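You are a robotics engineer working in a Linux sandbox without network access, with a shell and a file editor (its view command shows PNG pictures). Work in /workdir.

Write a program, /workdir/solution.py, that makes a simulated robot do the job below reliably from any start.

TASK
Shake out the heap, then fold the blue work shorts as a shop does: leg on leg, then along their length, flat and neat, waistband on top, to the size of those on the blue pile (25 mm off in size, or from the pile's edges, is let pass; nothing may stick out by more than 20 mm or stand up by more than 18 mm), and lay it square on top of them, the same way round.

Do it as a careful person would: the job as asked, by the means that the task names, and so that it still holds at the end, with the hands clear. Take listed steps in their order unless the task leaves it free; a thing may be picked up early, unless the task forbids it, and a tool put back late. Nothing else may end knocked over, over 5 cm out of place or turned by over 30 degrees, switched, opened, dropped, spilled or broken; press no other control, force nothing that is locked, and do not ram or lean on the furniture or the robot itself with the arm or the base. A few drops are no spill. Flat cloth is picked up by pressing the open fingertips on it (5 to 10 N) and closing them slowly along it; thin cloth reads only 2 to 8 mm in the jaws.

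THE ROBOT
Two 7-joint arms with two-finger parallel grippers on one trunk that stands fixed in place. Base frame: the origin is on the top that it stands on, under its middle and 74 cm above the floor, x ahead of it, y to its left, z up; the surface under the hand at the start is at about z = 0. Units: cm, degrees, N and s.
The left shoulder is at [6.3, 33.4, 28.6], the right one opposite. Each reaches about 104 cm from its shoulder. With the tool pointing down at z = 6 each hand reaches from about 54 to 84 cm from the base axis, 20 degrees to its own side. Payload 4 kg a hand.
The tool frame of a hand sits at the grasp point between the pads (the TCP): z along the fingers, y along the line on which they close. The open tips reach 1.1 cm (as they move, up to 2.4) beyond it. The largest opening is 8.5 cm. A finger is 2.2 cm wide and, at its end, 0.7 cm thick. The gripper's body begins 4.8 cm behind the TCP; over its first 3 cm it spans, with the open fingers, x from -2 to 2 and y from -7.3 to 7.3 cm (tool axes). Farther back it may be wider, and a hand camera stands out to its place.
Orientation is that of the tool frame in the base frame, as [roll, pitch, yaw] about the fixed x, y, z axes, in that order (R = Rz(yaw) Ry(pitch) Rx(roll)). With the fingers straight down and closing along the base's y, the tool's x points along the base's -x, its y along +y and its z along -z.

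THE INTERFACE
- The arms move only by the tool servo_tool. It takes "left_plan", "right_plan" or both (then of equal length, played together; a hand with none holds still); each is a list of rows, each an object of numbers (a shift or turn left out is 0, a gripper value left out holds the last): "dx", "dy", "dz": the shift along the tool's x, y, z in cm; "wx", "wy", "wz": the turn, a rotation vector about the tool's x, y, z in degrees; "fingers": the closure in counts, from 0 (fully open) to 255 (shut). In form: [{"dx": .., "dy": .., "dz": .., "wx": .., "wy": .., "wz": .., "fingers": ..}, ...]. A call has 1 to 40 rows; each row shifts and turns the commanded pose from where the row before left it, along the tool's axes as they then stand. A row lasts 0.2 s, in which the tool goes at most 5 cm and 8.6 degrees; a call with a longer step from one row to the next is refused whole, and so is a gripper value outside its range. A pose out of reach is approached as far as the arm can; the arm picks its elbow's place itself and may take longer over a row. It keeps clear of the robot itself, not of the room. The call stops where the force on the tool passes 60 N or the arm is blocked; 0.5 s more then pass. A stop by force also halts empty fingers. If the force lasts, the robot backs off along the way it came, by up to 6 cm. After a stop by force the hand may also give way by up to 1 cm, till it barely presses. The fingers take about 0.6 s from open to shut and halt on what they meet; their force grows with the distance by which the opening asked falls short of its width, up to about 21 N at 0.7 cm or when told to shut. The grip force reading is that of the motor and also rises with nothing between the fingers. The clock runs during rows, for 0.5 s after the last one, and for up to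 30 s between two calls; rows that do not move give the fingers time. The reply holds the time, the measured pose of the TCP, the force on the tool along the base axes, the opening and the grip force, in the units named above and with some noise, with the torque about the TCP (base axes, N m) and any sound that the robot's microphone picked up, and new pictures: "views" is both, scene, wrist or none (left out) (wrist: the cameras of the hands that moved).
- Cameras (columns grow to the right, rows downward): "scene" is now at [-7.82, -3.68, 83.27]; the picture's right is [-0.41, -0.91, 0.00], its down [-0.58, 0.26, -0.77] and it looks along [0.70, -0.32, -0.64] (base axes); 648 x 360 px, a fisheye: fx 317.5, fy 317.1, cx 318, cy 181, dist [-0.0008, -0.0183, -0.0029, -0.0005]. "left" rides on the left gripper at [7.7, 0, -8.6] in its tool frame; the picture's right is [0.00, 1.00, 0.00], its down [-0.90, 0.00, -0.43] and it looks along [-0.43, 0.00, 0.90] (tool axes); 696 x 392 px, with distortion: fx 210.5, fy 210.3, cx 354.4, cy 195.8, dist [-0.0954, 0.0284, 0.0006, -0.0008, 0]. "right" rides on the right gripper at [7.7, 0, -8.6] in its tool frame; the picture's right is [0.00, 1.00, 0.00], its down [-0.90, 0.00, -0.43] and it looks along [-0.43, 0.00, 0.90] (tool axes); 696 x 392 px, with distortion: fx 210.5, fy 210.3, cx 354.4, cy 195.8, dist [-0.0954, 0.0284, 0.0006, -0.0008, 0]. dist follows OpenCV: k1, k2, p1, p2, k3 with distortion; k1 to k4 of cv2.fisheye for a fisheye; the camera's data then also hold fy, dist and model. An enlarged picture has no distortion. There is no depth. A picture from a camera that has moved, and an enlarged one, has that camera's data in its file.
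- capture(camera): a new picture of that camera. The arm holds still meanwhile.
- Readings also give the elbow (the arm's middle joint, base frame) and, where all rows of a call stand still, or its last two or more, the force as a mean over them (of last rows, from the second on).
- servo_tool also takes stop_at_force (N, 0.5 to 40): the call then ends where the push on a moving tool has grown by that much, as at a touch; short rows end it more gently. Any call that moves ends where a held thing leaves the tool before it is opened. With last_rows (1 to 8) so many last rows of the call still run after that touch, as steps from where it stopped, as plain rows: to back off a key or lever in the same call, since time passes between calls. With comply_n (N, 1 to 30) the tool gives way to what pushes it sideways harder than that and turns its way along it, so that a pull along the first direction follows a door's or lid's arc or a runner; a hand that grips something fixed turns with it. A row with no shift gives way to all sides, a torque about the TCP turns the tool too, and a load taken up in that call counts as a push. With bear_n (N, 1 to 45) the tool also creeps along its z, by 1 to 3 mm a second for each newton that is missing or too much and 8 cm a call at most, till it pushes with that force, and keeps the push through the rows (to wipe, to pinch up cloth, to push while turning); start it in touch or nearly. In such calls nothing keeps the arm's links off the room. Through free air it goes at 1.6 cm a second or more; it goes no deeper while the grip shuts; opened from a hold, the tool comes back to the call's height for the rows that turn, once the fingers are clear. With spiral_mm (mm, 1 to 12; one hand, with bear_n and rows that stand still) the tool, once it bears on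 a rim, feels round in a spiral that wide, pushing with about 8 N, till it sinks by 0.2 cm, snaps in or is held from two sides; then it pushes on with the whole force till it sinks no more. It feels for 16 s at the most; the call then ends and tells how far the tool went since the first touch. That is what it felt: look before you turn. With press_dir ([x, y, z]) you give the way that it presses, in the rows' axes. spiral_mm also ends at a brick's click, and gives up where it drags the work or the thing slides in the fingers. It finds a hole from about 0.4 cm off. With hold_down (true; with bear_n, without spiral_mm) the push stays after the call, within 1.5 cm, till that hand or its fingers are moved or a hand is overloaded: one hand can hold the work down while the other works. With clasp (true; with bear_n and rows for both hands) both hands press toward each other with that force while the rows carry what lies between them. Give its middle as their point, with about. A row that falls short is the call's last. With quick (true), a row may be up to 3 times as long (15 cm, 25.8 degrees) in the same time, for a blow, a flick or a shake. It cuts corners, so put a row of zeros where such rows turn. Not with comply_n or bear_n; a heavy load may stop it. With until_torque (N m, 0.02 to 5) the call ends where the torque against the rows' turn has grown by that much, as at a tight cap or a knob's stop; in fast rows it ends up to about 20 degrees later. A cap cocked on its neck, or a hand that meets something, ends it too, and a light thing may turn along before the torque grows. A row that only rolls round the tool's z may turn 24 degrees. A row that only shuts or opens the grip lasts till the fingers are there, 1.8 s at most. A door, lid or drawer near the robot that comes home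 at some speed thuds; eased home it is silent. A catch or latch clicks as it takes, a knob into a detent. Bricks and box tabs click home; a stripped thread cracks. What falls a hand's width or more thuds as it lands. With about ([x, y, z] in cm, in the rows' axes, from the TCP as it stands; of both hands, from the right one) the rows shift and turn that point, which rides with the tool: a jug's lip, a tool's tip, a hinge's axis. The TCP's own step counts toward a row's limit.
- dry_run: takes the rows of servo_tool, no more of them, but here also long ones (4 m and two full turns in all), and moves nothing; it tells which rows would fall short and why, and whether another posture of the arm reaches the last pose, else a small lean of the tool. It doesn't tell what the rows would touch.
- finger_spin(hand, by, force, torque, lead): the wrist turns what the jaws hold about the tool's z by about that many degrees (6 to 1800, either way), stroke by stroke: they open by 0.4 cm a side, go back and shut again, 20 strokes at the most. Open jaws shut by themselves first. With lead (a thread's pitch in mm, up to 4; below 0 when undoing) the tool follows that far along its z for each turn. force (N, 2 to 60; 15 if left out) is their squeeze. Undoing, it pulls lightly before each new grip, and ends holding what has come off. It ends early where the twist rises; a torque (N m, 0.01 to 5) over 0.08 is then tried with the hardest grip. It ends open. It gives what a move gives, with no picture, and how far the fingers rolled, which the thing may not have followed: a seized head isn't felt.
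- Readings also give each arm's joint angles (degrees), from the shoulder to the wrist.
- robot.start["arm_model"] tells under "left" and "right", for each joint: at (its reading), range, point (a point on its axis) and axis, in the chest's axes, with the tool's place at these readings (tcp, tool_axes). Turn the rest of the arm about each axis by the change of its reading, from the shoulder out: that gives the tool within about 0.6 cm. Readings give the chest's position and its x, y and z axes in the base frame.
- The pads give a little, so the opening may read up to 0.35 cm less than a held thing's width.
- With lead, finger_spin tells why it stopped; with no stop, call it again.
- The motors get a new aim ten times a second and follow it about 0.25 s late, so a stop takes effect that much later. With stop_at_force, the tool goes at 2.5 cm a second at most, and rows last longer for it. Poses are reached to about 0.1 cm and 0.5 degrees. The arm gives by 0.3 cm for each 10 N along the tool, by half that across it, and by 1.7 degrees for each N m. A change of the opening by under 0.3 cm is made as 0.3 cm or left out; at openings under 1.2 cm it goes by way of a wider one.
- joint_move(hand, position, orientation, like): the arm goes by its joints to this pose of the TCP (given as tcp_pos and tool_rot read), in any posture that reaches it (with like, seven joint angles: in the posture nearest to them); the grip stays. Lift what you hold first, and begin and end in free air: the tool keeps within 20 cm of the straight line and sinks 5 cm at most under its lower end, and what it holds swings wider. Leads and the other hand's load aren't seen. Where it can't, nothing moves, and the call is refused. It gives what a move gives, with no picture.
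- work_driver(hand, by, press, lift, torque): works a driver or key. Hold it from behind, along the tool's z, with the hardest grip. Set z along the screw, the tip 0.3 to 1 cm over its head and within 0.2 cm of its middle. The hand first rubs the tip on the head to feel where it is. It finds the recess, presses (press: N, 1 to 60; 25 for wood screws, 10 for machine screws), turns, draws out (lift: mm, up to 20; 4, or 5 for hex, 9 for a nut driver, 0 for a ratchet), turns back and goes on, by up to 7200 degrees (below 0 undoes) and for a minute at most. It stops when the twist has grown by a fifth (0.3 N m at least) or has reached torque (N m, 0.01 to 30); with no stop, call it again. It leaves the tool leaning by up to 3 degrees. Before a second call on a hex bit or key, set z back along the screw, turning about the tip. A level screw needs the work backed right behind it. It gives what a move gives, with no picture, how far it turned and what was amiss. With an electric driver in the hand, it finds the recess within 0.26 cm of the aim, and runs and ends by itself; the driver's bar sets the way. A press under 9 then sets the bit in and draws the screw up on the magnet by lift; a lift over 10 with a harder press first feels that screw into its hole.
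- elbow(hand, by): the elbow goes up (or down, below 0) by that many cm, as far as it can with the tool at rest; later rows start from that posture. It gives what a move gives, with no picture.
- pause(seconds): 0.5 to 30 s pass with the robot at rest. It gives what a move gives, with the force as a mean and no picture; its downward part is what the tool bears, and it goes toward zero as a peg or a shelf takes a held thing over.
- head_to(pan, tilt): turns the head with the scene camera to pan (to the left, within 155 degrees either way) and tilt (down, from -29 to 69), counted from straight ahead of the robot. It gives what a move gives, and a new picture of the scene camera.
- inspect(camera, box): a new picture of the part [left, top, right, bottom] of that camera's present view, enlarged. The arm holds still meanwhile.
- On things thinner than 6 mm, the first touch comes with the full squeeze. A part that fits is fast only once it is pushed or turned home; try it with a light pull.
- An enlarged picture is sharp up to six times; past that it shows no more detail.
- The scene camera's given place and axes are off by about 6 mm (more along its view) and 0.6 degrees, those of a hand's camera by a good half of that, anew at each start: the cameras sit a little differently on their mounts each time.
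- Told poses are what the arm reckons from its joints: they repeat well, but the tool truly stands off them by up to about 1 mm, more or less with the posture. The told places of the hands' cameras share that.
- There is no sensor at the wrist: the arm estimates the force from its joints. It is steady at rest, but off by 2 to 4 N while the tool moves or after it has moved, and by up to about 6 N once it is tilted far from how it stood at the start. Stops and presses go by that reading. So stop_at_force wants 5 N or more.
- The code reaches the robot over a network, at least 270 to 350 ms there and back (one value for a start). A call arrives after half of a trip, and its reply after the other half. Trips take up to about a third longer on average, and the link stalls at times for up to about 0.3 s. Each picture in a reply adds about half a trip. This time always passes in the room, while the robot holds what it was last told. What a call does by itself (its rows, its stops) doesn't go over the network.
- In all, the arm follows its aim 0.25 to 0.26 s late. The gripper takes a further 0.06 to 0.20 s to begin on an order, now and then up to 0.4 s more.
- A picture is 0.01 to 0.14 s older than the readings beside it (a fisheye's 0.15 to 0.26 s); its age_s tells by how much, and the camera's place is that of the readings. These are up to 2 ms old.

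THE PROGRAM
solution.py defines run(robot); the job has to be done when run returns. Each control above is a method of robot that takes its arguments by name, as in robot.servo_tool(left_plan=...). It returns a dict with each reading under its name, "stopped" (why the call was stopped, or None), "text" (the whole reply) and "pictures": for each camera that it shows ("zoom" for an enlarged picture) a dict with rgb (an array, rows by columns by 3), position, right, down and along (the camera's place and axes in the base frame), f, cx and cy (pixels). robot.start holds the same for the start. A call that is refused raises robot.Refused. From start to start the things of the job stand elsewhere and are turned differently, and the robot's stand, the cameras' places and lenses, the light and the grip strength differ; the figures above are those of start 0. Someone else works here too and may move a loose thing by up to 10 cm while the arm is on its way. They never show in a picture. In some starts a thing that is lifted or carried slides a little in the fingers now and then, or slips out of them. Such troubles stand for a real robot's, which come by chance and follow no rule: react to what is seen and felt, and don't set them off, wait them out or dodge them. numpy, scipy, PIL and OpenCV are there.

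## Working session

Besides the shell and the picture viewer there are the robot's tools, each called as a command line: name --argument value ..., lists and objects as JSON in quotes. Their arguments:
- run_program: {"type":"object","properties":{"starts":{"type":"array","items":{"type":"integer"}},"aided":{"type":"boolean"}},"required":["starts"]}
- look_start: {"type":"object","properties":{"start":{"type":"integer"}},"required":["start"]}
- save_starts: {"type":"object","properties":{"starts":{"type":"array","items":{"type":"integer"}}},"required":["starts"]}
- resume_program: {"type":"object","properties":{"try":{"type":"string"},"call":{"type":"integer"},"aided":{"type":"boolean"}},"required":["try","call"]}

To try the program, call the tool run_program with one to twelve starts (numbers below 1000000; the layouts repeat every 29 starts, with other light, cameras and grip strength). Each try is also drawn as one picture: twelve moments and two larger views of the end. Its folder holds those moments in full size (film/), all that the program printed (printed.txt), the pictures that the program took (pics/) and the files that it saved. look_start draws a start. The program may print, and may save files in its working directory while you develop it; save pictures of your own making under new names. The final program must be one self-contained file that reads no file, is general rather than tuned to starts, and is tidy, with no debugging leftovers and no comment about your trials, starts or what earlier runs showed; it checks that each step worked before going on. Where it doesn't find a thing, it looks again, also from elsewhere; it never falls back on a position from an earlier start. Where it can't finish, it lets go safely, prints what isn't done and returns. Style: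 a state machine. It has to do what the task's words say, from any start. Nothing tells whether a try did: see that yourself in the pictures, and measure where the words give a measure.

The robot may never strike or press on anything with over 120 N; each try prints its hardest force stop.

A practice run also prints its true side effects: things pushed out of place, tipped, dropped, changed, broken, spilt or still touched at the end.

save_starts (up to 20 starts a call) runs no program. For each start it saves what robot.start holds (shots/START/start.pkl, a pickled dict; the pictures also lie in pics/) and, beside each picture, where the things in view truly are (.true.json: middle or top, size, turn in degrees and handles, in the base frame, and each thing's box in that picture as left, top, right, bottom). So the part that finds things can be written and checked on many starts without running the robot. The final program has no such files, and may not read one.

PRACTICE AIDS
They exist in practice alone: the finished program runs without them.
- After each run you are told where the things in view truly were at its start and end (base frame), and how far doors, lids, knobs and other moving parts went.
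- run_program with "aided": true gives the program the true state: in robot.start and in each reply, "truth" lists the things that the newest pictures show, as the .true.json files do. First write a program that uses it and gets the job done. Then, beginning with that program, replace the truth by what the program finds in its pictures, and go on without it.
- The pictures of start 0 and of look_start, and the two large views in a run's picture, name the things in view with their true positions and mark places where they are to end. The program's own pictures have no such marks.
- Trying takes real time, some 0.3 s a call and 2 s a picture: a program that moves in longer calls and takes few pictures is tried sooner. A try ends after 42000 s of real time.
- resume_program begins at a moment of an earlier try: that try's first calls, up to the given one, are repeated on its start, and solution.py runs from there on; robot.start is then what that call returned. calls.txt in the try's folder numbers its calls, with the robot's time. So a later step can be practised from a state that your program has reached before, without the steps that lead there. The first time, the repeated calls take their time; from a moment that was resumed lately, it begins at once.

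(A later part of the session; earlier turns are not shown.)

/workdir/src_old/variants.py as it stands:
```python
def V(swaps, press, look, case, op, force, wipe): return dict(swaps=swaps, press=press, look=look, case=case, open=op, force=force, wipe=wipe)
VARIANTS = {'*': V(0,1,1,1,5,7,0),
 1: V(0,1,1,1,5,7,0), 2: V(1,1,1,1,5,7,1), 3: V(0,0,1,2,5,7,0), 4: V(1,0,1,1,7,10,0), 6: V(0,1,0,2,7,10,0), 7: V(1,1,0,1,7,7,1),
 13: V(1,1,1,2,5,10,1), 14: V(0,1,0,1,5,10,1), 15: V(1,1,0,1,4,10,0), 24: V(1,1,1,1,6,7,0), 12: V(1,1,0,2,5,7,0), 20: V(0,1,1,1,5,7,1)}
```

```bash
cd /workdir; cat src/d_job.py src/z_dev.py src/variants.py dev/build.sh
```

```text
# ---------------------------------------------------------------- the job

TRAIL = 50              # how far one hand trails the hanging shorts

# Ways of laying hanging cloth: the hands' distance before the end, and their height.
PAIR_PATH = [(39, 46), (26, 39), (15, 29), (0, 13)]
OPEN_PATH = [(50, 46), (37, 40), (25, 31), (6, 7)]
HALVED_PATH = [(33, 28), (20, 22.5), (9, 13.5), (4.5, 5.5)]
FOLD_PATH = [(35, 27), (28, 22.5), (21, 17.5), (13, 12.5), (4, 5)]

# The shorts, leg on leg: first axis from the waist to the hems, second axis from
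# the middle fold to the side seams.
HALVED = np.array([(0, 0), (0, 18.5), (4, 18.5), (26, 26.3), (45.5, 29), (45.5, 3), (26, 0)])
CROSS_FOLD = 26.6       # from the waist
FOLDED_WIDTH = 30.4


class Job:
    """The states of the job. Each does one step, checks it and names the next."""

    def __init__(self, robot):
        self.arms = Arms(robot)
        self.eye = Eye(robot, self.arms)
        self.random = np.random.default_rng(0)
        self.tries = {}

    def count(self, step, most):
        """Counts a try at a step, and gives up on it after the most."""
        self.tries[step] = self.tries.get(step, 0) + 1
        if self.tries[step] > most:
            self.tries[step] = 0
            raise Setback("%s didn't work in %d tries" % (step, most))

    def look_round(self):
        arms, eye = self.arms, self.eye
        arms.home()
        eye.aim(0, 52)
        eye.calibrate()
        arms.withdraw(fingers=0)
        eye.survey()
        if not eye.fit_pile(eye.view(PILE_TOP)):
            raise Setback("the pile isn't in sight")
        eye.look_at_pile()
        self.plan = Plan(eye)
        return self.take_heap

    def take_heap(self):
        """Pinches the shorts, however they lie, near one of their ends."""
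        arms, eye = self.arms, self.eye
        view = eye.view(1.5)
        mask = eye.shorts(view)
        inner = depth(mask)
        places = GRID[(inner > min(2.2, 0.7 * inner.max())) & (eye.on_wood > 3)]
        if not len(places):
            raise Setback("the shorts lie at the table's edge")
        costs = {hand: effort(hand, places) - dist(places, GRID[mask].mean(0))
                 + 4 * heading(self.random.uniform(0, 360)) @ (places - places.mean(0)).T / 15 for hand in HANDS}
        hand = min(HANDS, key=lambda hand: costs[hand].min() + 0.02 * dist(places.mean(0), shoulder(hand)[:2]))
        place = places[costs[hand].argmin()]
        grips = {hand: Grip(place, bearing(place - shoulder(hand)[:2]), 8.0)}
        show('heap', view, mask, [], grips)  #DEV
        arms.pinch(grips, over=0.3)
        arms.check_hold([hand])
        self.holder, self.by_corner = hand, False
        return self.take_tail

    def take_tail(self):
        """Shakes the shorts out from one hand, trails them and pinches their lowest corner."""
        arms, eye, holder = self.arms, self.eye, self.holder
        picker, spot = OTHER[holder], self.plan.tail[holder]

        def above(u, z):
            return {holder: aloft(holder, spot.at(u, 0), z, bearing(spot.origin - shoulder(holder)[:2]))}

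        arms.move(arms.lift(22), {**arms.lift(40, [holder]), picker: arms.rest_pose(picker)}, above(0, 79), step=8)
        arms.shake([holder], 10)
        arms.check_hold([holder])
        length = eye.hanging_length(holder)
        note('hang L %.1f' % length); tell()  #DEV
        top, low = min(length + 12, 77), max(length - 28, 12)
        arms.move(above(0, top), above(28, top - 18), above(TRAIL, low), step=6)
        arms.check_hold([holder])
        view = eye.around([spot.at(6, 0), spot.at(24, 0)], 22)
        mask = eye.shorts(view)
        grips = choose_yaws({picker: tail_grip(mask, -spot.way, 2.5)})
        show('tail', view, mask, [], grips)  #DEV
        if value_at(eye.room, grips[picker].place) < 1.5:
            return self.take_tail
        arms.pinch(grips)
        if not arms.holds(picker):
            return self.take_tail
        self.span = max(low + dist(arms.xy(holder), arms.xy(picker)) - 15, arms.span())
        log('span', round(self.span, 1), round(arms.span(), 1))  #DEV
        self.holder = picker
        if self.by_corner and self.span > 42:
            self.regrips, self.shifted = 0, False
            return self.lay_pair
        arms.move(arms.lift(12, [picker]))
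        arms.let_go([holder])
        self.by_corner = True
        return self.take_tail

    def lay_pair(self):
        """Spreads the shorts by two far corners. These are both hems once the waistband lands last."""
        arms, eye, spot = self.arms, self.eye, self.plan.pair
        hold = Hold(arms, min(self.span, 52), yaw=-90)
        hold.carry(abreast(spot.at, -PAIR_PATH[0][0] + 6, 52), 56)
        arms.shake()
        hold.lay(spot.origin, spot.way, PAIR_PATH)
        view = eye.around([spot.at(-20, 14), spot.at(-20, -14)], 22)
        mask = eye.shorts(view)
        self.waist = waist_corners(mask, spot.angle)
        if self.waist is not None and eye.free(list(self.waist.values())):
            show('pair', view, mask, list(self.waist.values()))  #DEV
            arms.let_go()
            return self.lay_open
        grip = tail_grip(mask, -spot.way, 5)
        hand = min(HANDS, key=lambda hand: dist(grip.place, arms.xy(hand)))
        show('apex', view, mask, [], {hand: grip})  #DEV
        u, v = local(GRID[mask], spot.origin, spot.angle).T
        rear = u < u.min() + 7
        in_reach = value_at(eye.room, grip.place) > 2
        if not self.shifted and not eye.free(GRID[mask][rear]) and (np.ptp(v[rear]) > 20 or not in_reach):
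            self.shifted = True
            self.plan.shift_pair(-u.min())
            return self.lay_pair
        if self.regrips < 2 and in_reach:
            arms.let_go([hand])
            arms.pinch(choose_yaws({hand: grip}))
            if arms.holds(hand):
                self.holder, self.span = hand, max(arms.span(), 44)
                self.regrips, self.shifted = self.regrips + 1, False
                return self.lay_pair
            self.holder = OTHER[hand]
        arms.let_go([OTHER[self.holder]])
        return self.take_tail

    def lay_open(self):
        """Shakes the shorts out by the corners of the waistband and lays them open."""
        arms, eye, spot = self.arms, self.eye, self.plan.open
        self.count("laying the shorts open", 4)
        width = dist(*self.waist.values())
        angle = bearing(self.waist["left"] - self.waist["right"]) - 90
        grips = {}
        for hand, corner in self.waist.items():
            inward = -SIDE[hand] * heading(angle + 90)
            if VAR['wgrip'] == 'diag':
                yaw = angle - 35 * SIDE[hand]
                grips[hand] = Grip(corner + 2.5 * heading(yaw), yaw, 5.0, 1.7 * inward)
            elif VAR['wgrip'] == 'peg':
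                grips[hand] = Grip(corner + 1.9 * inward + 2.3 * heading(angle), angle + 90, 4.6)
            else:
                grips[hand] = Grip(corner + 2.2 * inward + 1.9 * heading(angle), angle, 4.4, 1.8 * inward)
        arms.pinch(choose_yaws(grips, abreast(spot.at, 2, 31)))
        arms.check_hold()
        hold = Hold(arms, arms.span() + np.clip(WAIST - width - 0.6, 0, 1.5))
        if VAR.get('lays'): return wlab(self, hold)  #DEV
        hold.carry(abreast(spot.at, OPEN_PATH[0][0] - 16, 31), 56)
        arms.shake()
        side_look(self, 'whang')  #DEV
        hold.lay(spot.at(1, 0), -spot.way, OPEN_PATH + [(0, VAR['wend'])])
        hold.release({hand: VAR['wsweep'] * SIDE[hand] * heading(spot.angle + 90) for hand in HANDS}, 4.0)
        arms.withdraw()
        return self.check_open

    def check_open(self):
        eye, spot = self.eye, self.plan.open
        view = eye.around([spot.at(u, v) for u in (8, 38) for v in (-14, 14)], 16)
        mask = eye.shorts(view)
        self.waist = waist_corners(mask, spot.angle)
        show('open', view, mask, list((self.waist or {}).values()))  #DEV
        if self.waist is None:
            raise Setback("the waistband doesn't lie straight")
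        middle = (self.waist["left"] + self.waist["right"]) / 2
        angle = bearing(self.waist["left"] - self.waist["right"]) - 90
        gap = leg_gap(mask, view, middle, angle)
        edge = np.median(profile(local(GRID[mask], middle, angle), np.arange(-3, 3.1, 0.5)))
        log('gap', edge, gap[::12].round(1).tolist(), gap[-1:].round(1).tolist())  #DEV
        if (dist(*self.waist.values()) < WAIST - 3 or len(gap) < 40 or gap[0, 0] > 34
                or not LENGTH - 5 < gap[-1, 0] - edge < LENGTH + 3 or np.ptp(gap[-12, 1:]) > 13):
            return self.lay_open
        self.lying = Spot(placed((edge, 0), middle, angle), angle)
        self.gap = gap - [edge, 0, 0]
        return self.lay_halved

    def lay_halved(self):
        """Hangs the shorts by their middle line, so that leg meets leg, and lays them flat."""
        arms, spot, lying, gap = self.arms, self.plan.halved, self.lying, self.gap
        waist_hand = self.plan.waist_hand
        hem_hand = OTHER[waist_hand]
        widths, middles = gap[:, 2] - gap[:, 1], gap[:, 1:].mean(1)
        hem = len(gap) - 13
        grips = {waist_hand: Grip(lying.at(2.0, 0), lying.angle, VAR['nopen']),
                 hem_hand: Grip(lying.at(gap[hem, 0], middles[hem]), lying.angle, min(widths[hem] + 3.4, 8.5))}
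        choose_yaws(grips, endwise(spot.at, 0, waist_hand))
        if widths[hem] > 5:
            first = abs(widths[:hem] - 6.3).argmin()
            stroke = Grip(lying.at(gap[first, 0], middles[first]), grips[hem_hand].yaw, 8.5,
                          rest=max(2.5, 8.7 - widths[first]))
            arms.pinch({hem_hand: stroke}, force=6)
            arms.move({hem_hand: raised(arms.poses[hem_hand], 1.5)}, arms.lift(8, [hem_hand]),
                      fingers=closure(stroke.rest + 0.7))
            grips[hem_hand].opening = 6.0
        arms.pinch(grips)
        arms.check_hold()
        hold = Hold(arms, arms.span() + np.clip(LENGTH - gap[-1, 0] - 0.4, 0, 2) + VAR['hstretch'])
        hold.carry(endwise(spot.at, HALVED_PATH[0][0] - 10, waist_hand), 38)
        arms.shake(stroke=7)
        side_look(self, 'hhang')  #DEV
        way = heading(spot.angle - 90)
        hold.lay(spot.at(LENGTH / 2 - 0.5, 2), way, HALVED_PATH + [(0, VAR['hend'])])
        hold.release(dict.fromkeys(HANDS, VAR['hsweep'] * way), 3.5)
        arms.withdraw()
        return self.check_halved

    def check_halved(self):
        eye, spot = self.eye, self.plan.halved
        view = eye.around(placed(HALVED, spot.origin, spot.angle), 9)
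        mask = eye.shorts(view)
        misfit, origin, angle = fit_outline(HALVED, mask, view.hidden | eye.pile_mask,
                                            [np.r_[spot.origin, spot.angle]])
        log('halved', round(misfit, 3), origin.round(1), round(angle, 1), 'area', area(mask))  #DEV
        show('halved', view, mask, [], None, placed(HALVED, origin, angle))  #DEV
        if misfit > VAR['hfit']:
            raise Setback("leg doesn't lie on leg")
        points = local(GRID[mask], origin, angle)
        waist = np.median(profile(points, np.arange(3, 16, 0.5)))
        fold = np.median(profile(points[:, ::-1], np.arange(3, 26, 0.5)))
        self.lying = Spot(placed((waist, fold), origin, angle), angle)
        self.points = points - (waist, fold)
        eye.look_at_pile()
        return self.lay_on_pile

    def lay_on_pile(self):
        """Lifts the shorts by their cross fold and lays them on the pile, waistband on top."""
        arms, lying, points = self.arms, self.lying, self.points
        line = points[abs(points[:, 0] - CROSS_FOLD) < 1.2, 1]
        ends = {"left": np.percentile(line, 99.5), "right": np.percentile(line, 0.5)}
        hem = points[points[:, 1] + 0.3 * points[:, 0] > np.percentile(points[:, 1] + 0.3 * points[:, 0], 99.8)].mean(0)
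        skew = np.clip((FOLDED_WIDTH - hem[1]) / (2 * max(hem[0] - CROSS_FOLD, 8)), -0.03, 0.07)
        marks = {hand: np.array([CROSS_FOLD + skew * (v - 13), v - 2.2 * SIDE[hand]]) for hand, v in ends.items()}
        log('fold', ends, hem, skew)  #DEV
        centre, angle = self.eye.pile
        goal = Spot(placed((-FOLDED_WIDTH / 2, 13.7), centre, angle), angle - 90)
        places = {hand: goal.at(u - VAR['fback'], v) for hand, (u, v) in marks.items()}
        grips = {hand: Grip(lying.at(*mark), lying.angle + 90 - np.degrees(skew), VAR['fopen'])
                 for hand, mark in marks.items()}
        arms.pinch(choose_yaws(grips, places), over=0.4, force=9)
        arms.check_hold()
        hold = Hold(arms, arms.span() + np.clip(26.6 - ends["left"] + ends["right"], 0.3, 1.5))
        way = heading(bearing(places["left"] - places["right"]) - 90)
        hold.carry({hand: place - FOLD_PATH[0][0] * way for hand, place in places.items()}, 37)
        arms.shake(stroke=6)
        side_look(self, 'fhang')  #DEV
        hold.lay((places["left"] + places["right"]) / 2, way, FOLD_PATH + [(0, VAR['fend'])], PILE_TOP)
        hold.release(dict.fromkeys(HANDS, VAR['fsweep'] * way), 3.5)
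        self.goal = goal
        arms.withdraw(); final_look(self, 'placed')  #DEV
        return self.pat_flat

    def pat_flat(self):
        """Presses the folds and the waistband flat with the fingertips."""
        arms, goal = self.arms, self.goal
        rounds = [{"left": (CROSS_FOLD - 1.5, 23), "right": (CROSS_FOLD - 1.5, 4)},
                  {"left": (CROSS_FOLD - 1.5, 14)},
                  {"left": (12, 25), "right": (13, 3.5)},
                  {"left": (2.5, 15)}, {"right": (2.5, 3)}]
        for marks in rounds:
            grips = choose_yaws({hand: Grip(goal.at(*mark), goal.angle, 3.5) for hand, mark in marks.items()})
            low = {hand: level(hand, grip.place, PILE_TOP + 0.7, grip.yaw) for hand, grip in grips.items()}
            aside = {hand: aloft(hand, goal.at(marks[OTHER[hand]][0], marks[OTHER[hand]][1] + 22 * SIDE[hand]), 14, goal.angle)
                     for hand in HANDS if hand not in marks}
            start = arms.lift(10)
            above = {**aside, **{hand: raised(pose, 6) for hand, pose in low.items()}}
            arms.move(start, *arms.swing(start, above), low, low, low, above, step=7, fingers=closure(3.5))
        arms.withdraw()
        final_look(self, 'final')  #DEV
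        return None

    def recover(self):
        """Goes on from a hand that still holds the shorts, or else from the heap."""
        arms = self.arms
        holders = [hand for hand in HANDS if arms.holds(hand)]
        if not holders:
            arms.let_go()
            arms.withdraw()
            return self.take_heap
        self.holder, self.by_corner = holders[0], False
        arms.let_go([OTHER[self.holder]])
        return self.take_tail


def run(robot):
    job = Job(robot)
    begin(job)  #DEV
    state, setbacks = job.look_round, 0
    while state is not None:
        try:
            log('==', state.__name__)  #DEV
            state = state()
        except Setback as setback:
            log('SETBACK', setback); note('setback')  #DEV
            setbacks += 1
            state = job.recover
        if setbacks > 3 or job.arms.reply['time'] > VAR['limit'] and state in (job.take_tail, job.lay_pair, job.recover): return  #DEV


# ---- development hooks
import os, time, traceback
_D = {'n': 0, 't0': time.time(), 'truth': None, 'f': None}
def log(*a):
    _D['f'] = _D['f'] or open('log.txt', 'w'); _D['f'].write(' '.join(map(str, a)) + '\n'); _D['f'].flush()
def seen_truth(reply):
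    for t in reply.get('truth') or []:
        if t['name'] == 'blue work shorts': _D['truth'] = t
def note(tag):
    L = _D['job'].arms.reply; P = _D['job'].arms.poses
    log(tag, 't', L['time'], 'cpu', round(time.time() - _D['t0']), *[f"| {h[0]} {P[h].round(1).tolist()} F{np.round(L[h+'_ft_force']).astype(int).tolist()} w{L[h+'_width']} J{np.round(L[h+'_joint angles']).astype(int).tolist()}".replace(', ', ',') for h in HANDS])
def tell():
    t = _D['truth']
    if t: log('   T', t['own_corners'], 'neck', t['neck'], 'top', t['top_z'], 'open', t['lies_open'], 'box', [c[:2] for c in t['corners']])
def show(tag, view, mask, pts=(), grips=None, poly=None, z=0.5):
    _D['n'] += 1; p = view.picture; S = 2
    G = cv2.resize(GRID.astype('f4'), None, fx=S, fy=S, interpolation=cv2.INTER_LINEAR)
    im, ok = sample(p, p['rgb'], lifted(G, z)); im = np.clip(im * (125 / np.median(im[ok])), 0, 255).astype('u1')
    c = lambda q: tuple(int(v) for v in cell(q) * S + 0.5)
    if mask is not None:
        cv2.drawContours(im, [k * S for k in cv2.findContours(mask.astype('u1'), 0, 1)[0]], -1, (0, 200, 0), 1)
    for q in pts: cv2.circle(im, c(q), 4, (255, 0, 255), 1)
    for g in (grips or {}).values():
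        q, yaw = g.place, g.yaw
        for s in (1, -1):
            m = q + s * g.opening / 2 * heading(yaw + 90); cv2.line(im, c(m - 1.1 * heading(yaw)), c(m + 1.1 * heading(yaw)), (255, 255, 255), 2)
    if poly is not None: cv2.polylines(im, [np.array([c(q) for q in poly])], True, (255, 80, 80), 1)
    if _D['truth']:
        for i, q in enumerate(_D['truth']['own_corners']): cv2.circle(im, c(q[:2]), 2, (255, 0, 0) if i < 2 else (255, 255, 0), -1)
    m = mask if mask is not None and mask.any() else filled(poly)
    mid = (GRID[m].min(0) + GRID[m].max(0)) / 2; x, y = c(mid); H = 280 if tag not in ('final', 'placed', 'pile') else 190
    im = cv2.copyMakeBorder(im, H, H, H, H, 0)[y:y + 2 * H, x:x + 2 * H]
    cv2.imwrite('v%02d_%s.jpg' % (_D['n'], tag), im[..., ::-1]); note('show ' + tag); tell()
def side_look(job, tag):
    a = job.arms; mid = (a.poses['left'][:3] + a.poses['right'][:3]) / 2 - [0, 0, 12]
    p = job.eye.enlarged(mid + 24 * np.r_[np.eye(3), -np.eye(3)]); _D['n'] += 1
    cv2.imwrite('v%02d_%s.jpg' % (_D['n'], tag), p['rgb'][..., ::-1]); note(tag); tell()
def final_look(job, tag):
    c, a = job.eye.pile; v = job.eye.around([c], 27, z=4.2)
    show(tag, v, None, poly=placed([(-15.85, -13.9), (15.85, -13.9), (15.85, 13.9), (-15.85, 13.9)], c, a), z=4.2)
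    t = _D['truth']
    if t:
        log('FINAL', tag, 'own', local(np.array(t['own_corners'] + [t['neck']])[:, :2], c, a).round(1).tolist(), 'z', [q[2] for q in t['own_corners']], 'top', t['top_z'], 'quad', local(np.array(t['corners'])[:, :2], c, a).round(1).tolist())
def wlab(job, hold):
    arms, eye = job.arms, job.eye; T = GRID[eye.table & (abs(GRID[..., 1] + 18) < 1)]; far = T[:, 0].max(); log('far', far)
    for kind in VAR['lays']:
        spot = job.plan.open; end, way = spot.at(1, 0), -spot.way
        if kind[0] == 'F': way = heading(-3); end = np.array([min(far - 2, 76), -18.0])
        if kind[0] == 'E': way = heading(172); end = np.array([far - 50, -12.0])
        ax = heading(bearing(way) + (90 if kind[0] == 'F' else -90))
        at = lambda back: {h: end - back * way + SIDE[h] * 15 * ax for h in HANDS}
        step = 7
        if 'fling' in kind:
            hold.carry(at(0), 50); step = 14.9; path = [(40, 47), (2, 5), (0, 3)]
        elif kind[0] == 'E':
            hold.carry(at(57), 50); path = [(57, 12), (50, 6), (0, 4)]; step = 5.5
        else:
            hold.carry(at(46), 53); arms.shake(stroke=7); arms.play({h: [arms.poses[h]] * 2 for h in HANDS})
            path = [(48, 46), (34, 40), (23, 30), (6, 7), (0, 3)]
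            if 'slow' in kind: step = 3
            if 'fast' in kind: step = 14.9; path = [(46, 46), (25, 30), (0, 3)]
            if 'low' in kind: path = [(48, 45), (40, 40), (30, 22), (20, 6), (0, 3)]
            if kind in ('N', 'F'): side_look(job, 'hang' + kind)
        hold.lay(end, way, path, step=step)
        if 'wave' in kind:
            hold.lay(end, way, [(13, 27), (0, 3), (-4, 3)], step=14.9)
        view = eye.around([end - u * way + v * ax for u in (8, 38) for v in (-14, 14)], 16)
        show('lay' + kind, view, None, poly=np.array([end - u * way + v * ax for u, v in ((0, 19), (45, 29), (45, -29), (0, -19))]))
        t = _D['truth']; o = np.array(t['own_corners'])[:, :2] - end
        log('LAY', kind, t['lies_open'], t['top_z'], np.c_[o @ -way, o @ ax][:2].round().tolist())
VAR = {}
def begin(job):
    _D['job'] = job; st = int(os.getcwd().split('start')[-1]); job.random = np.random.default_rng(st)
    VAR.update(VARIANTS.get(st, VARIANTS['*'])); log('VAR', VAR)
_run = run
def run(robot):
    try: _run(robot)
    except Exception: log(traceback.format_exc()); raise
BASE = dict(limit=185, wgrip='diag', wend=2.0, wsweep=3.0, nopen=4.5, hstretch=0.0, hend=2.0, hsweep=3.0, hfit=0.25, fopen=5.0, fback=1.8, fend=2.5, fsweep=0.0)
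L1 = ['N', 'F', 'N', 'Nfling', 'Nfast', 'Nslow', 'Ffling', 'E']
L2 = ['F', 'Nfling', 'Nlow', 'E', 'Fslow', 'F', 'Nwave', 'Nfling']
VARIANTS = {'*': dict(BASE, lays=L1)}
for _i, _s in enumerate([3, 10, 11, 5, 8, 21, 28, 17, 15, 27, 2, 16]):
    VARIANTS[_s] = dict(BASE, wgrip=('diag', 'perp', 'peg')[_i % 3], lays=(L1, L2)[_i % 2])
cd /workdir; cat src/a_geo.py src/b_arms.py src/c_eye.py src/d_plan.py src/d_job.py src/z_dev.py src/variants.py > solution.py; python3 -m py_compile solution.py
```

```bash
cd /workdir; cat dev/mont.py dev/brief.py; for s in 2 3 5 10 11 15 16 28 8 17 21 27; do echo $s: $(ls runs/035_start$s/*.jpg | xargs -n1 basename | tr '\n' ' '); done
```

```text
import sys,cv2,numpy as np,re
def mont(ims,cols,h=None):
    H=h or max(i.shape[0] for i in ims)
    ims=[cv2.resize(i,(int(i.shape[1]*H/i.shape[0]),H),interpolation=cv2.INTER_AREA if i.shape[0]>H else cv2.INTER_CUBIC) for i in ims]
    rows=[np.hstack(ims[i:i+cols]) for i in range(0,len(ims),cols)]
    W=max(r.shape[1] for r in rows)
    return np.vstack([np.pad(r,((0,2),(0,W-r.shape[1]),(0,0))) for r in rows])
if __name__=='__main__':
    cols=int(sys.argv[1]); h=int(sys.argv[2]); ims=[]
    for f in sys.argv[3:]:
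        i=cv2.imread(f); i=cv2.resize(i,(int(i.shape[1]*h/i.shape[0]),h),interpolation=cv2.INTER_AREA if i.shape[0]>h else cv2.INTER_CUBIC)
        m=re.search(r'start(\d+)',f)
        cv2.putText(i,(m.group(1)+' ' if m else '')+f.split('/')[-1][:-4],(3,14),0,0.5,(0,255,255),1); ims.append(i)
    cv2.imwrite('/workdir/dev/m.png',mont(ims,cols,h))
"""Compact log: states, grips against the true corners."""
import sys,re,glob,json,numpy as np
N=['H0','H1','W0','W1']
for d in sorted(glob.glob(f'/workdir/runs/{sys.argv[1]}_start*'),key=lambda d:int(d.split('start')[-1])):
    if len(sys.argv)>2 and d.split('start')[-1] not in sys.argv[2:]: continue
    L=open(d+'/log.txt').read().split('\n'); out=[]
    for i,l in enumerate(L):
        if l.startswith(('hang L','show pair','show apex','whang','hhang','fhang','show open','show halved')):
            t=re.search(r' t ([\d.]+)',l).group(1); s=l.split(' t ')[0].replace('show ','').replace('hang L ','L')+'@'+t.split('.')[0]
            if L[i+1].startswith('   T'):
                C=np.array(json.loads(L[i+1][5:].split(' neck')[0]))
                for h,p,w in re.findall(r'\| ([lr]) (\[[^]]*\]) F\S+ w([\d.]+)',l):
                    if float(w)<2: p=np.array(json.loads(p))[:3]; k=np.linalg.norm(C-p,axis=1); s+=f' {h}:{N[k.argmin()]}+{k.min():.0f}/{w}'
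                if l.startswith('hang'): s+=' trueL%.0f'%(79-min(C[:2,2].min()-3,C[2:,2].min()))
                if l.startswith(('show open','show halved')): s+=' open'+re.search(r'open ([\d.]+)',L[i+1]).group(1)+' top'+re.search(r'top ([\d.]+)',L[i+1]).group(1)
            out.append(s)
        elif l.startswith('span'): out[-1]+=' s'+l.split()[1]
        elif l.startswith(('SETBACK','SHORT')): out.append(l[:75])
        elif l.startswith(('LAY','FINAL','pair ','Trace','GIVE','NOTE')): out.append(l.replace('.0,',',').replace('.0]',']').replace(', ',','))
    print('##',d.split('start')[-1],' | '.join(out))
2: v01_heap.jpg v02_tail.jpg v03_tail.jpg v04_pair.jpg v05_hangN.jpg v06_layN.jpg v07_hangF.jpg v08_layF.jpg v09_hangN.jpg v10_layN.jpg v11_layNfling.jpg v12_layNfast.jpg v13_layNslow.jpg v14_layFfling.jpg v15_layE.jpg
3: v01_heap.jpg v02_tail.jpg v03_tail.jpg v04_apex.jpg v05_apex.jpg v06_apex.jpg v07_apex.jpg v08_tail.jpg v09_pair.jpg v10_hangN.jpg v11_layN.jpg v12_hangF.jpg v13_layF.jpg v14_hangN.jpg v15_layN.jpg v16_layNfling.jpg v17_layNfast.jpg v18_layNslow.jpg v19_layFfling.jpg v20_layE.jpg
5: v01_heap.jpg v02_tail.jpg v03_tail.jpg v04_pair.jpg v05_hangF.jpg v06_layF.jpg v07_layNfling.jpg v08_layNlow.jpg v09_layE.jpg v10_layFslow.jpg v11_hangF.jpg v12_layF.jpg v13_layNwave.jpg v14_layNfling.jpg
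10: v01_heap.jpg v02_tail.jpg v03_tail.jpg v04_apex.jpg v05_tail.jpg v06_tail.jpg v07_pair.jpg v08_hangF.jpg v09_layF.jpg v10_layNfling.jpg v11_layNlow.jpg v12_layE.jpg v13_layFslow.jpg v14_hangF.jpg v15_layF.jpg v16_layNwave.jpg v17_layNfling.jpg
11: v01_heap.jpg v02_tail.jpg v03_tail.jpg v04_apex.jpg v05_pair.jpg v06_hangN.jpg v07_layN.jpg v08_hangF.jpg v09_layF.jpg v10_hangN.jpg v11_layN.jpg v12_layNfling.jpg v13_layNfast.jpg
15: v01_heap.jpg v02_tail.jpg v03_tail.jpg v04_apex.jpg v05_pair.jpg v06_hangN.jpg v07_layN.jpg v08_hangF.jpg v09_layF.jpg v10_hangN.jpg v11_layN.jpg v12_layNfling.jpg
16: v01_heap.jpg v02_tail.jpg v03_tail.jpg v04_pair.jpg v05_hangF.jpg v06_layF.jpg v07_layNfling.jpg v08_layNlow.jpg v09_layE.jpg v10_layFslow.jpg v11_hangF.jpg v12_layF.jpg
28: v01_heap.jpg v02_tail.jpg v03_tail.jpg v04_apex.jpg v05_pair.jpg v06_hangN.jpg v07_layN.jpg v08_hangF.jpg v09_layF.jpg v10_hangN.jpg
8: v01_heap.jpg v02_tail.jpg v03_tail.jpg v04_apex.jpg v05_apex.jpg v06_apex.jpg v07_apex.jpg v08_tail.jpg
17: v01_heap.jpg v02_tail.jpg v03_tail.jpg v04_tail.jpg v05_apex.jpg v06_tail.jpg
21: v01_heap.jpg v02_tail.jpg v03_tail.jpg v04_tail.jpg v05_apex.jpg v06_apex.jpg v07_apex.jpg v08_apex.jpg
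27: v01_heap.jpg v02_tail.jpg v03_tail.jpg v04_apex.jpg v05_apex.jpg v06_tail.jpg v07_apex.jpg v08_apex.jpg v09_tail.jpg
```

```bash
cd /workdir; python3 dev/mont.py 5 380 runs/035_start11/v0[6-9]* runs/035_start11/v1* runs/035_start15/v0[6-9]* runs/035_start15/v1* runs/035_start16/v0[5-9]*; python3 dev/brief.py 035
```

```text
## 2 L66.1@58 r:W0+12/0.51 trueL62 s45.2 | L64.1@85 l:H0+2/0.51 trueL58 s51.5 | pair@115 l:H0+3/0.49 r:H1+4/0.43 | LAY N 0.56 8.0 [[25,21],[23,-20]] | LAY F 0.45 7.5 [[18,22],[21,-22]] | LAY N 0.62 8.1 [[25,21],[25,-22]] | LAY Nfling 0.62 9.1 [[29,21],[25,-22]] | LAY Nfast 0.68 7.6 [[32,22],[32,-22]] | LAY Nslow 0.74 6.4 [[34,26],[35,-21]] | LAY Ffling 0.56 5.6 [[20,19],[30,-21]] | LAY E 0.71 6.2 [[35,22],[38,-24]]
## 3 L48.0@51 l:W1+3/0.81 trueL52 s42.4 | L66.5@75 r:H1+1/0.52 trueL64 s49.8 | apex@100 l:H0+4/0.48 r:H1+2/0.48 | pair 16.36657627551885 [ 68.  -10.5] 20.0 0.0003972639525990032 | apex@110 l:H0+4/0.48 r:H1+2/0.48 | apex@131 l:W1+11/0.7 r:H1+2/0.59 | apex@156 l:H0+4/0.37 r:H1+2/0.48 | L71.1@169 l:H0+4/0.33 trueL69 s61.5 | pair@195 l:H0+4/0.33 r:H1+1/0.48 | LAY N 0.79 5.5 [[44,24],[40,-24]] | LAY F 0.74 5.5 [[36,21],[37,-25]] | LAY N 0.8 5.4 [[44,24],[41,-23]] | LAY Nfling 0.76 6.2 [[44,23],[38,-23]] | LAY Nfast 0.77 5.2 [[44,26],[36,-24]] | LAY Nslow 0.79 5.2 [[43,27],[36,-25]] | LAY Ffling 0.74 5.2 [[33,16],[37,-24]] | LAY E 0.83 6.4 [[44,26],[38,-25]]
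## 5 L52.8@53 r:W1+8/0.6 trueL60 s43.8 | L63.4@79 l:H1+7/0.36 trueL63 s48.5 | pair@106 l:H1+7/0.36 r:H0+1/0.44 | LAY F 0.77 5.3 [[38,-24],[38,27]] | LAY Nfling 0.69 7.6 [[37,-23],[41,20]] | LAY Nlow 0.74 6.0 [[37,-24],[43,28]] | LAY E 0.8 6.5 [[39,-25],[45,24]] | LAY Fslow 0.63 5.0 [[38,-16],[40,21]] | LAY F 0.61 5.0 [[40,-15],[40,19]] | LAY Nwave 0.75 5.7 [[38,-16],[41,19]] | LAY Nfling 0.74 5.5 [[41,-14],[45,18]]
## 8 L52.1@53 r:W1+8/0.55 trueL60 s41.5 | L54.5@85 l:H1+4/0.64 trueL60 s44.8 | apex@112 l:H1+3/0.64 r:W1+1/0.64 | apex@138 l:H1+3/0.61 r:H0+9/0.29 | apex@157 l:H1+4/0.64 r:W1+3/0.64 | pair 8.81129474631929 [ 65.  -19.5] -50.0 1.7589624480328905 | apex@168 l:H1+4/0.64 r:W1+3/0.61 | L47.0@181 r:W1+3/0.49 trueL52 s39.7
## 10 L47.2@52 l:W1+2/0.77 trueL52 s42.4 | L69.9@76 r:H1+3/0.38 trueL65 s52.0 | apex@99 l:H0+7/0.73 r:H1+3/0.38 | SHORT 1.3 time: 112.3 | left_tcp_pos: [40.03, 4.81, 57.87] | left_tool_rot: | SETBACK a move was stopped: stopped in row 12 (right hand): the arm was blo | L67.4@133 l:W0+3/0.28 trueL64 s46.2 | L63.9@158 r:H0+1/0.66 trueL63 s43.1 | pair@184 l:H1+3/0.53 r:H0+1/0.66 | LAY F 0.68 6.1 [[32,-21],[35,21]] | LAY Nfling 0.75 6.0 [[38,-19],[40,21]] | LAY Nlow 0.83 6.1 [[42,-23],[44,23]] | LAY E 0.86 7.3 [[40,-25],[44,26]] | LAY Fslow 0.78 6.2 [[34,-24],[38,22]] | LAY F 0.77 6.0 [[34,-23],[37,22]] | LAY Nwave 0.84 6.1 [[38,-22],[40,24]] | LAY Nfling 0.75 6.1 [[42,-22],[41,23]]
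## 11 L64.3@50 r:W0+10/0.57 trueL61 s44.3 | L65.1@83 l:H0+2/0.63 trueL63 s49.4 | apex@111 l:H0+2/0.6 r:W0+3/0.33 | pair@134 l:H0+3/0.48 r:H1+2/0.39 | LAY N 0.86 5.1 [[41,27],[43,-26]] | LAY F 0.78 5.0 [[36,25],[41,-25]] | LAY N 0.83 5.1 [[42,26],[43,-27]] | LAY Nfling 0.69 6.2 [[37,23],[38,-23]] | LAY Nfast 0.84 5.3 [[40,28],[43,-26]] | SHORT 13.3 time: 220.6 | left_tcp_pos: [49.55, 11.34, 7.12] | left_tool_rot | SHORT 13.4 time: 221.8 | left_tcp_pos: [48.66, 12.46, 6.96] | left_tool_rot | SHORT 13.3 time: 222.9 | left_tcp_pos: [48.19, 13.14, 6.72] | left_tool_rot | SHORT 13.2 time: 223.9 | left_tcp_pos: [47.97, 13.44, 6.68] | left_tool_rot | SETBACK an arm can't get where it should
## 15 L48.2@59 r:W1+6/0.48 trueL58 s48.2 | L65.5@88 l:H1+4/0.37 trueL66 s52.1 | apex@122 l:H1+3/0.37 r:W1+8/0.48 | pair@148 l:H1+3/0.37 r:H0+2/0.33 | LAY N 0.89 5.5 [[43,-29],[44,26]] | LAY F 0.8 5.6 [[41,-24],[42,28]] | LAY N 0.9 5.4 [[42,-29],[44,26]] | LAY Nfling 0.87 6.2 [[42,-28],[34,25]] | SHORT 10.8 time: 224.6 | left_tcp_pos: [32.54, 18.24, 5.62] | left_tool_rot | SHORT 10.5 time: 225.6 | left_tcp_pos: [32.69, 18.44, 5.43] | left_tool_rot | SHORT 10.3 time: 226.6 | left_tcp_pos: [32.63, 18.49, 5.45] | left_tool_rot | SHORT 10.1 time: 227.6 | left_tcp_pos: [32.71, 18.51, 5.55] | left_tool_rot | SETBACK an arm can't get where it should
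## 16 L63.7@56 r:W0+11/0.59 trueL61 s43.9 | L57.3@83 l:H0+3/0.73 trueL60 s54.5 | pair@113 l:H0+3/0.73 r:H1+5/0.53 | LAY F 0.81 5.2 [[39,24],[42,-25]] | LAY Nfling 0.84 5.3 [[42,26],[38,-29]] | LAY Nlow 0.89 5.2 [[43,26],[42,-29]] | LAY E 0.85 6.3 [[42,26],[40,-25]] | LAY Fslow 0.78 5.1 [[38,22],[40,-25]] | LAY F 0.8 5.0 [[40,24],[40,-25]] | SHORT 4.8 time: 220.8 | left_tcp_pos: [32.92, 16.13, 7.47] | left_tool_rot: | SHORT 4.7 time: 221.8 | left_tcp_pos: [29.96, 16.05, 5.53] | left_tool_rot: | SHORT 4.6 time: 222.9 | left_tcp_pos: [29.86, 16.03, 5.52] | left_tool_rot: | SHORT 4.5 time: 223.9 | left_tcp_pos: [29.87, 16.04, 5.53] | left_tool_rot: | SETBACK an arm can't get where it should
## 17 L42.9@55 l:W1+2/0.91 trueL49 s42.0 | L49.1@81 r:H1+5/0.8 trueL55 s40.0 | L53.0@115 l:H0+2/0.35 trueL65 s55.7 | apex@147 l:W1+2/0.32 r:H1+2/0.4 | SETBACK a move was stopped: stopped in row 15 (right hand): the arm was blo | SHORT 1.5 time: 179.6 | left_tcp_pos: [28.1, -10.06, 80.18] | left_tool_rot | L71.0@185 l:W0+3/0.48 trueL68 s46.6
## 21 L46.6@51 l:W1+2/0.81 trueL51 s39.1 | L51.5@78 r:H1+7/0.68 trueL54 s36.1 | L43.9@102 l:W1+3/0.99 trueL57 s52.4 | apex@129 l:W1+3/0.87 r:H1+2/0.4 | pair 11.313708498984761 [ 69.5 -12. ] 30.0 0.23023303918682808 | apex@141 l:W1+3/0.84 r:H1+2/0.4 | apex@165 l:W0+4/0.56 r:H1+2/0.4 | apex@188 l:H0+10/0.4 r:H1+2/0.37 | pair 16.58364779650319 [69.5 -9. ] 30.0 0.162748213337295
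## 27 L48.2@52 l:W1+4/0.52 trueL58 s43.4 | L64.5@77 r:H1+3/0.4 trueL66 s48.2 | apex@104 l:H0+1/0.64 r:H1+3/0.4 | pair 10.583802883137317 [ 69.5 -13.5] 30.0 0.3139629917606044 | apex@117 l:H0+0/0.64 r:H1+3/0.4 | L48.5@129 l:H0+1/0.6 trueL63 s58.5 | apex@153 l:H0+1/0.48 r:H1+2/0.4 | pair 9.36121593216773 [ 69.5 -13.5] 30.0 0.2190369027122187 | apex@166 l:H0+2/0.48 r:H1+2/0.4 | L65.4@180 r:H1+2/0.4 trueL66 s51.9
## 28 L51.0@57 r:W1+8/0.57 trueL60 s48.4 | L65.1@91 l:H1+4/0.27 trueL69 s53.2 | apex@117 l:H1+4/0.27 r:W1+5/0.57 | pair@138 l:H1+4/0.27 r:H0+3/0.45 | LAY N 0.71 5.2 [[40,-24],[38,20]] | LAY F 0.7 5.4 [[37,-25],[40,18]] | SHORT 8.4 time: 188.2 | left_tcp_pos: [47.95, 13.61, 9.4] | left_tool_rot:  | SHORT 8.4 time: 189.2 | left_tcp_pos: [45.73, 15.45, 7.44] | left_tool_rot: | SHORT 8.3 time: 190.3 | left_tcp_pos: [44.48, 16.47, 6.49] | left_tool_rot: | SHORT 8.3 time: 191.5 | left_tcp_pos: [44.0, 17.02, 5.87] | left_tool_rot:  | SETBACK an arm can't get where it should
```

View /workdir/dev/m.png

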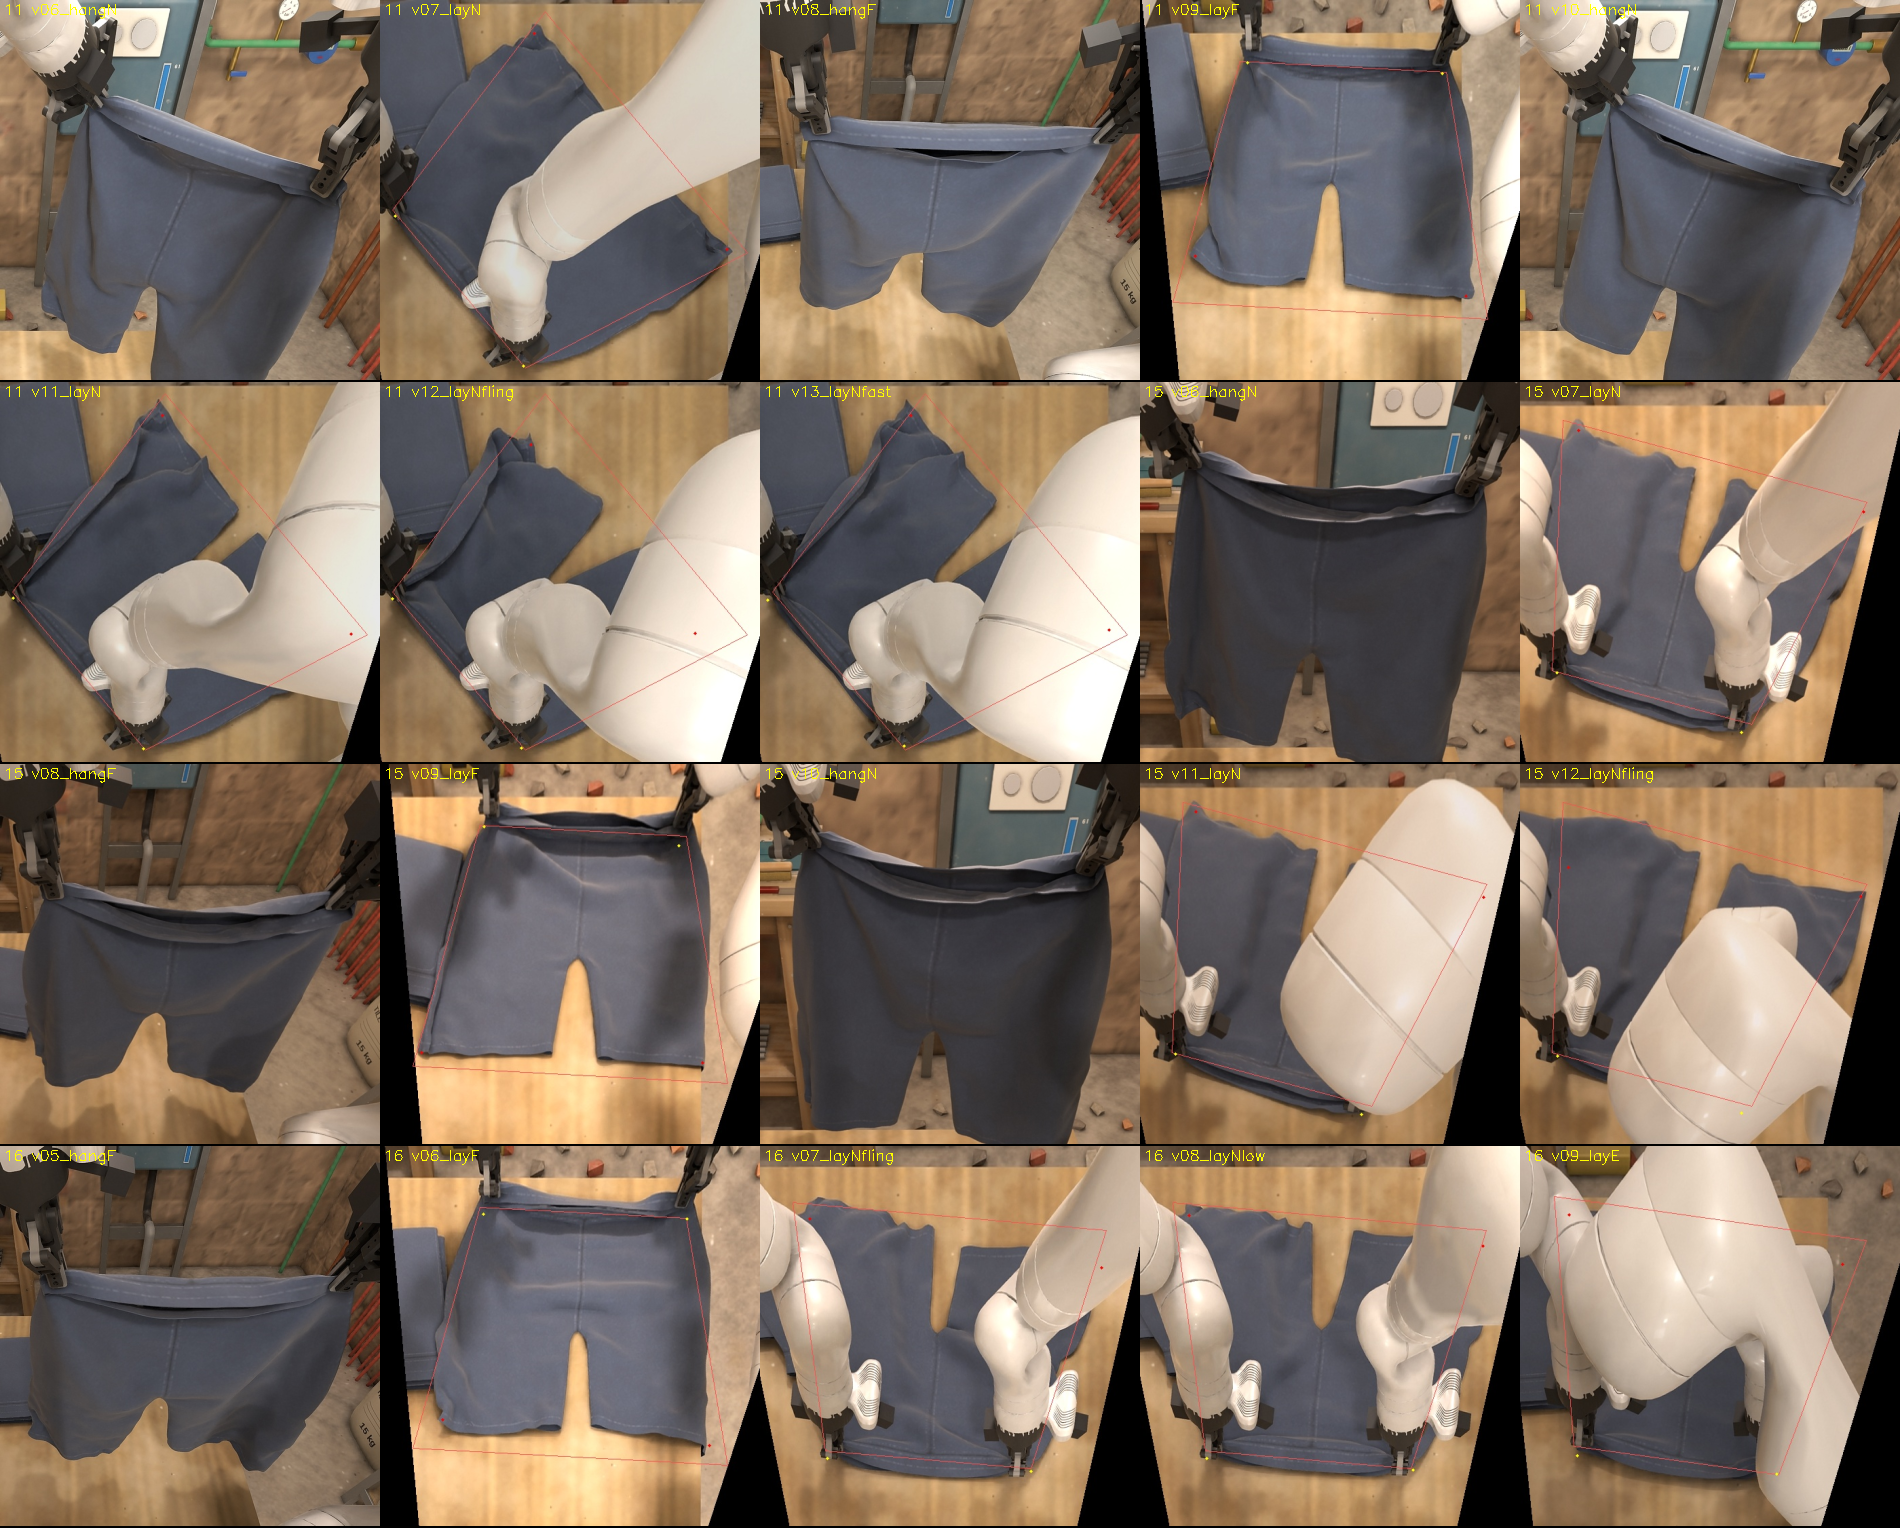

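```bash
cd /workdir; python3 dev/mont.py 5 380 runs/035_start3/v0[4-7]* runs/035_start3/v09* runs/035_start27/*apex* runs/035_start10/*apex* runs/035_start8/*apex* runs/035_start17/*apex* runs/035_start21/*apex* runs/035_start10/*pair*; grep -h -A2 "waist width" runs/035_start{3,27,10}/log.txt | grep -v "^show\|^   T\|^--" | cut -c1-150
```

```text
waist width 37.7 angle 39
  edge [-3.7 -2.2 -0.9  1.1  1.8] rough 2.14
waist width 36.6 angle 22
  edge [-1.1 -0.8  0.5  2.6  3.3] rough 1.52
waist width 18.6 angle 44
waist width 22.6 angle 46
waist width 34.7 angle 34
  edge [-1.2 -1.1 -0.6 -0.2  0.1] rough 0.39
waist width 52.2 angle 60
waist width 58.8 angle 41
waist width 61.2 angle 44
waist width 59.9 angle 44
waist width 34.9 angle 5
  edge [-11.8 -10.8  -6.3  -0.9  -0.6] rough 1.48
waist width 35.9 angle -4
  edge [-1.2 -1.1 -0.8 -0.1  0.5] rough 0.29
```

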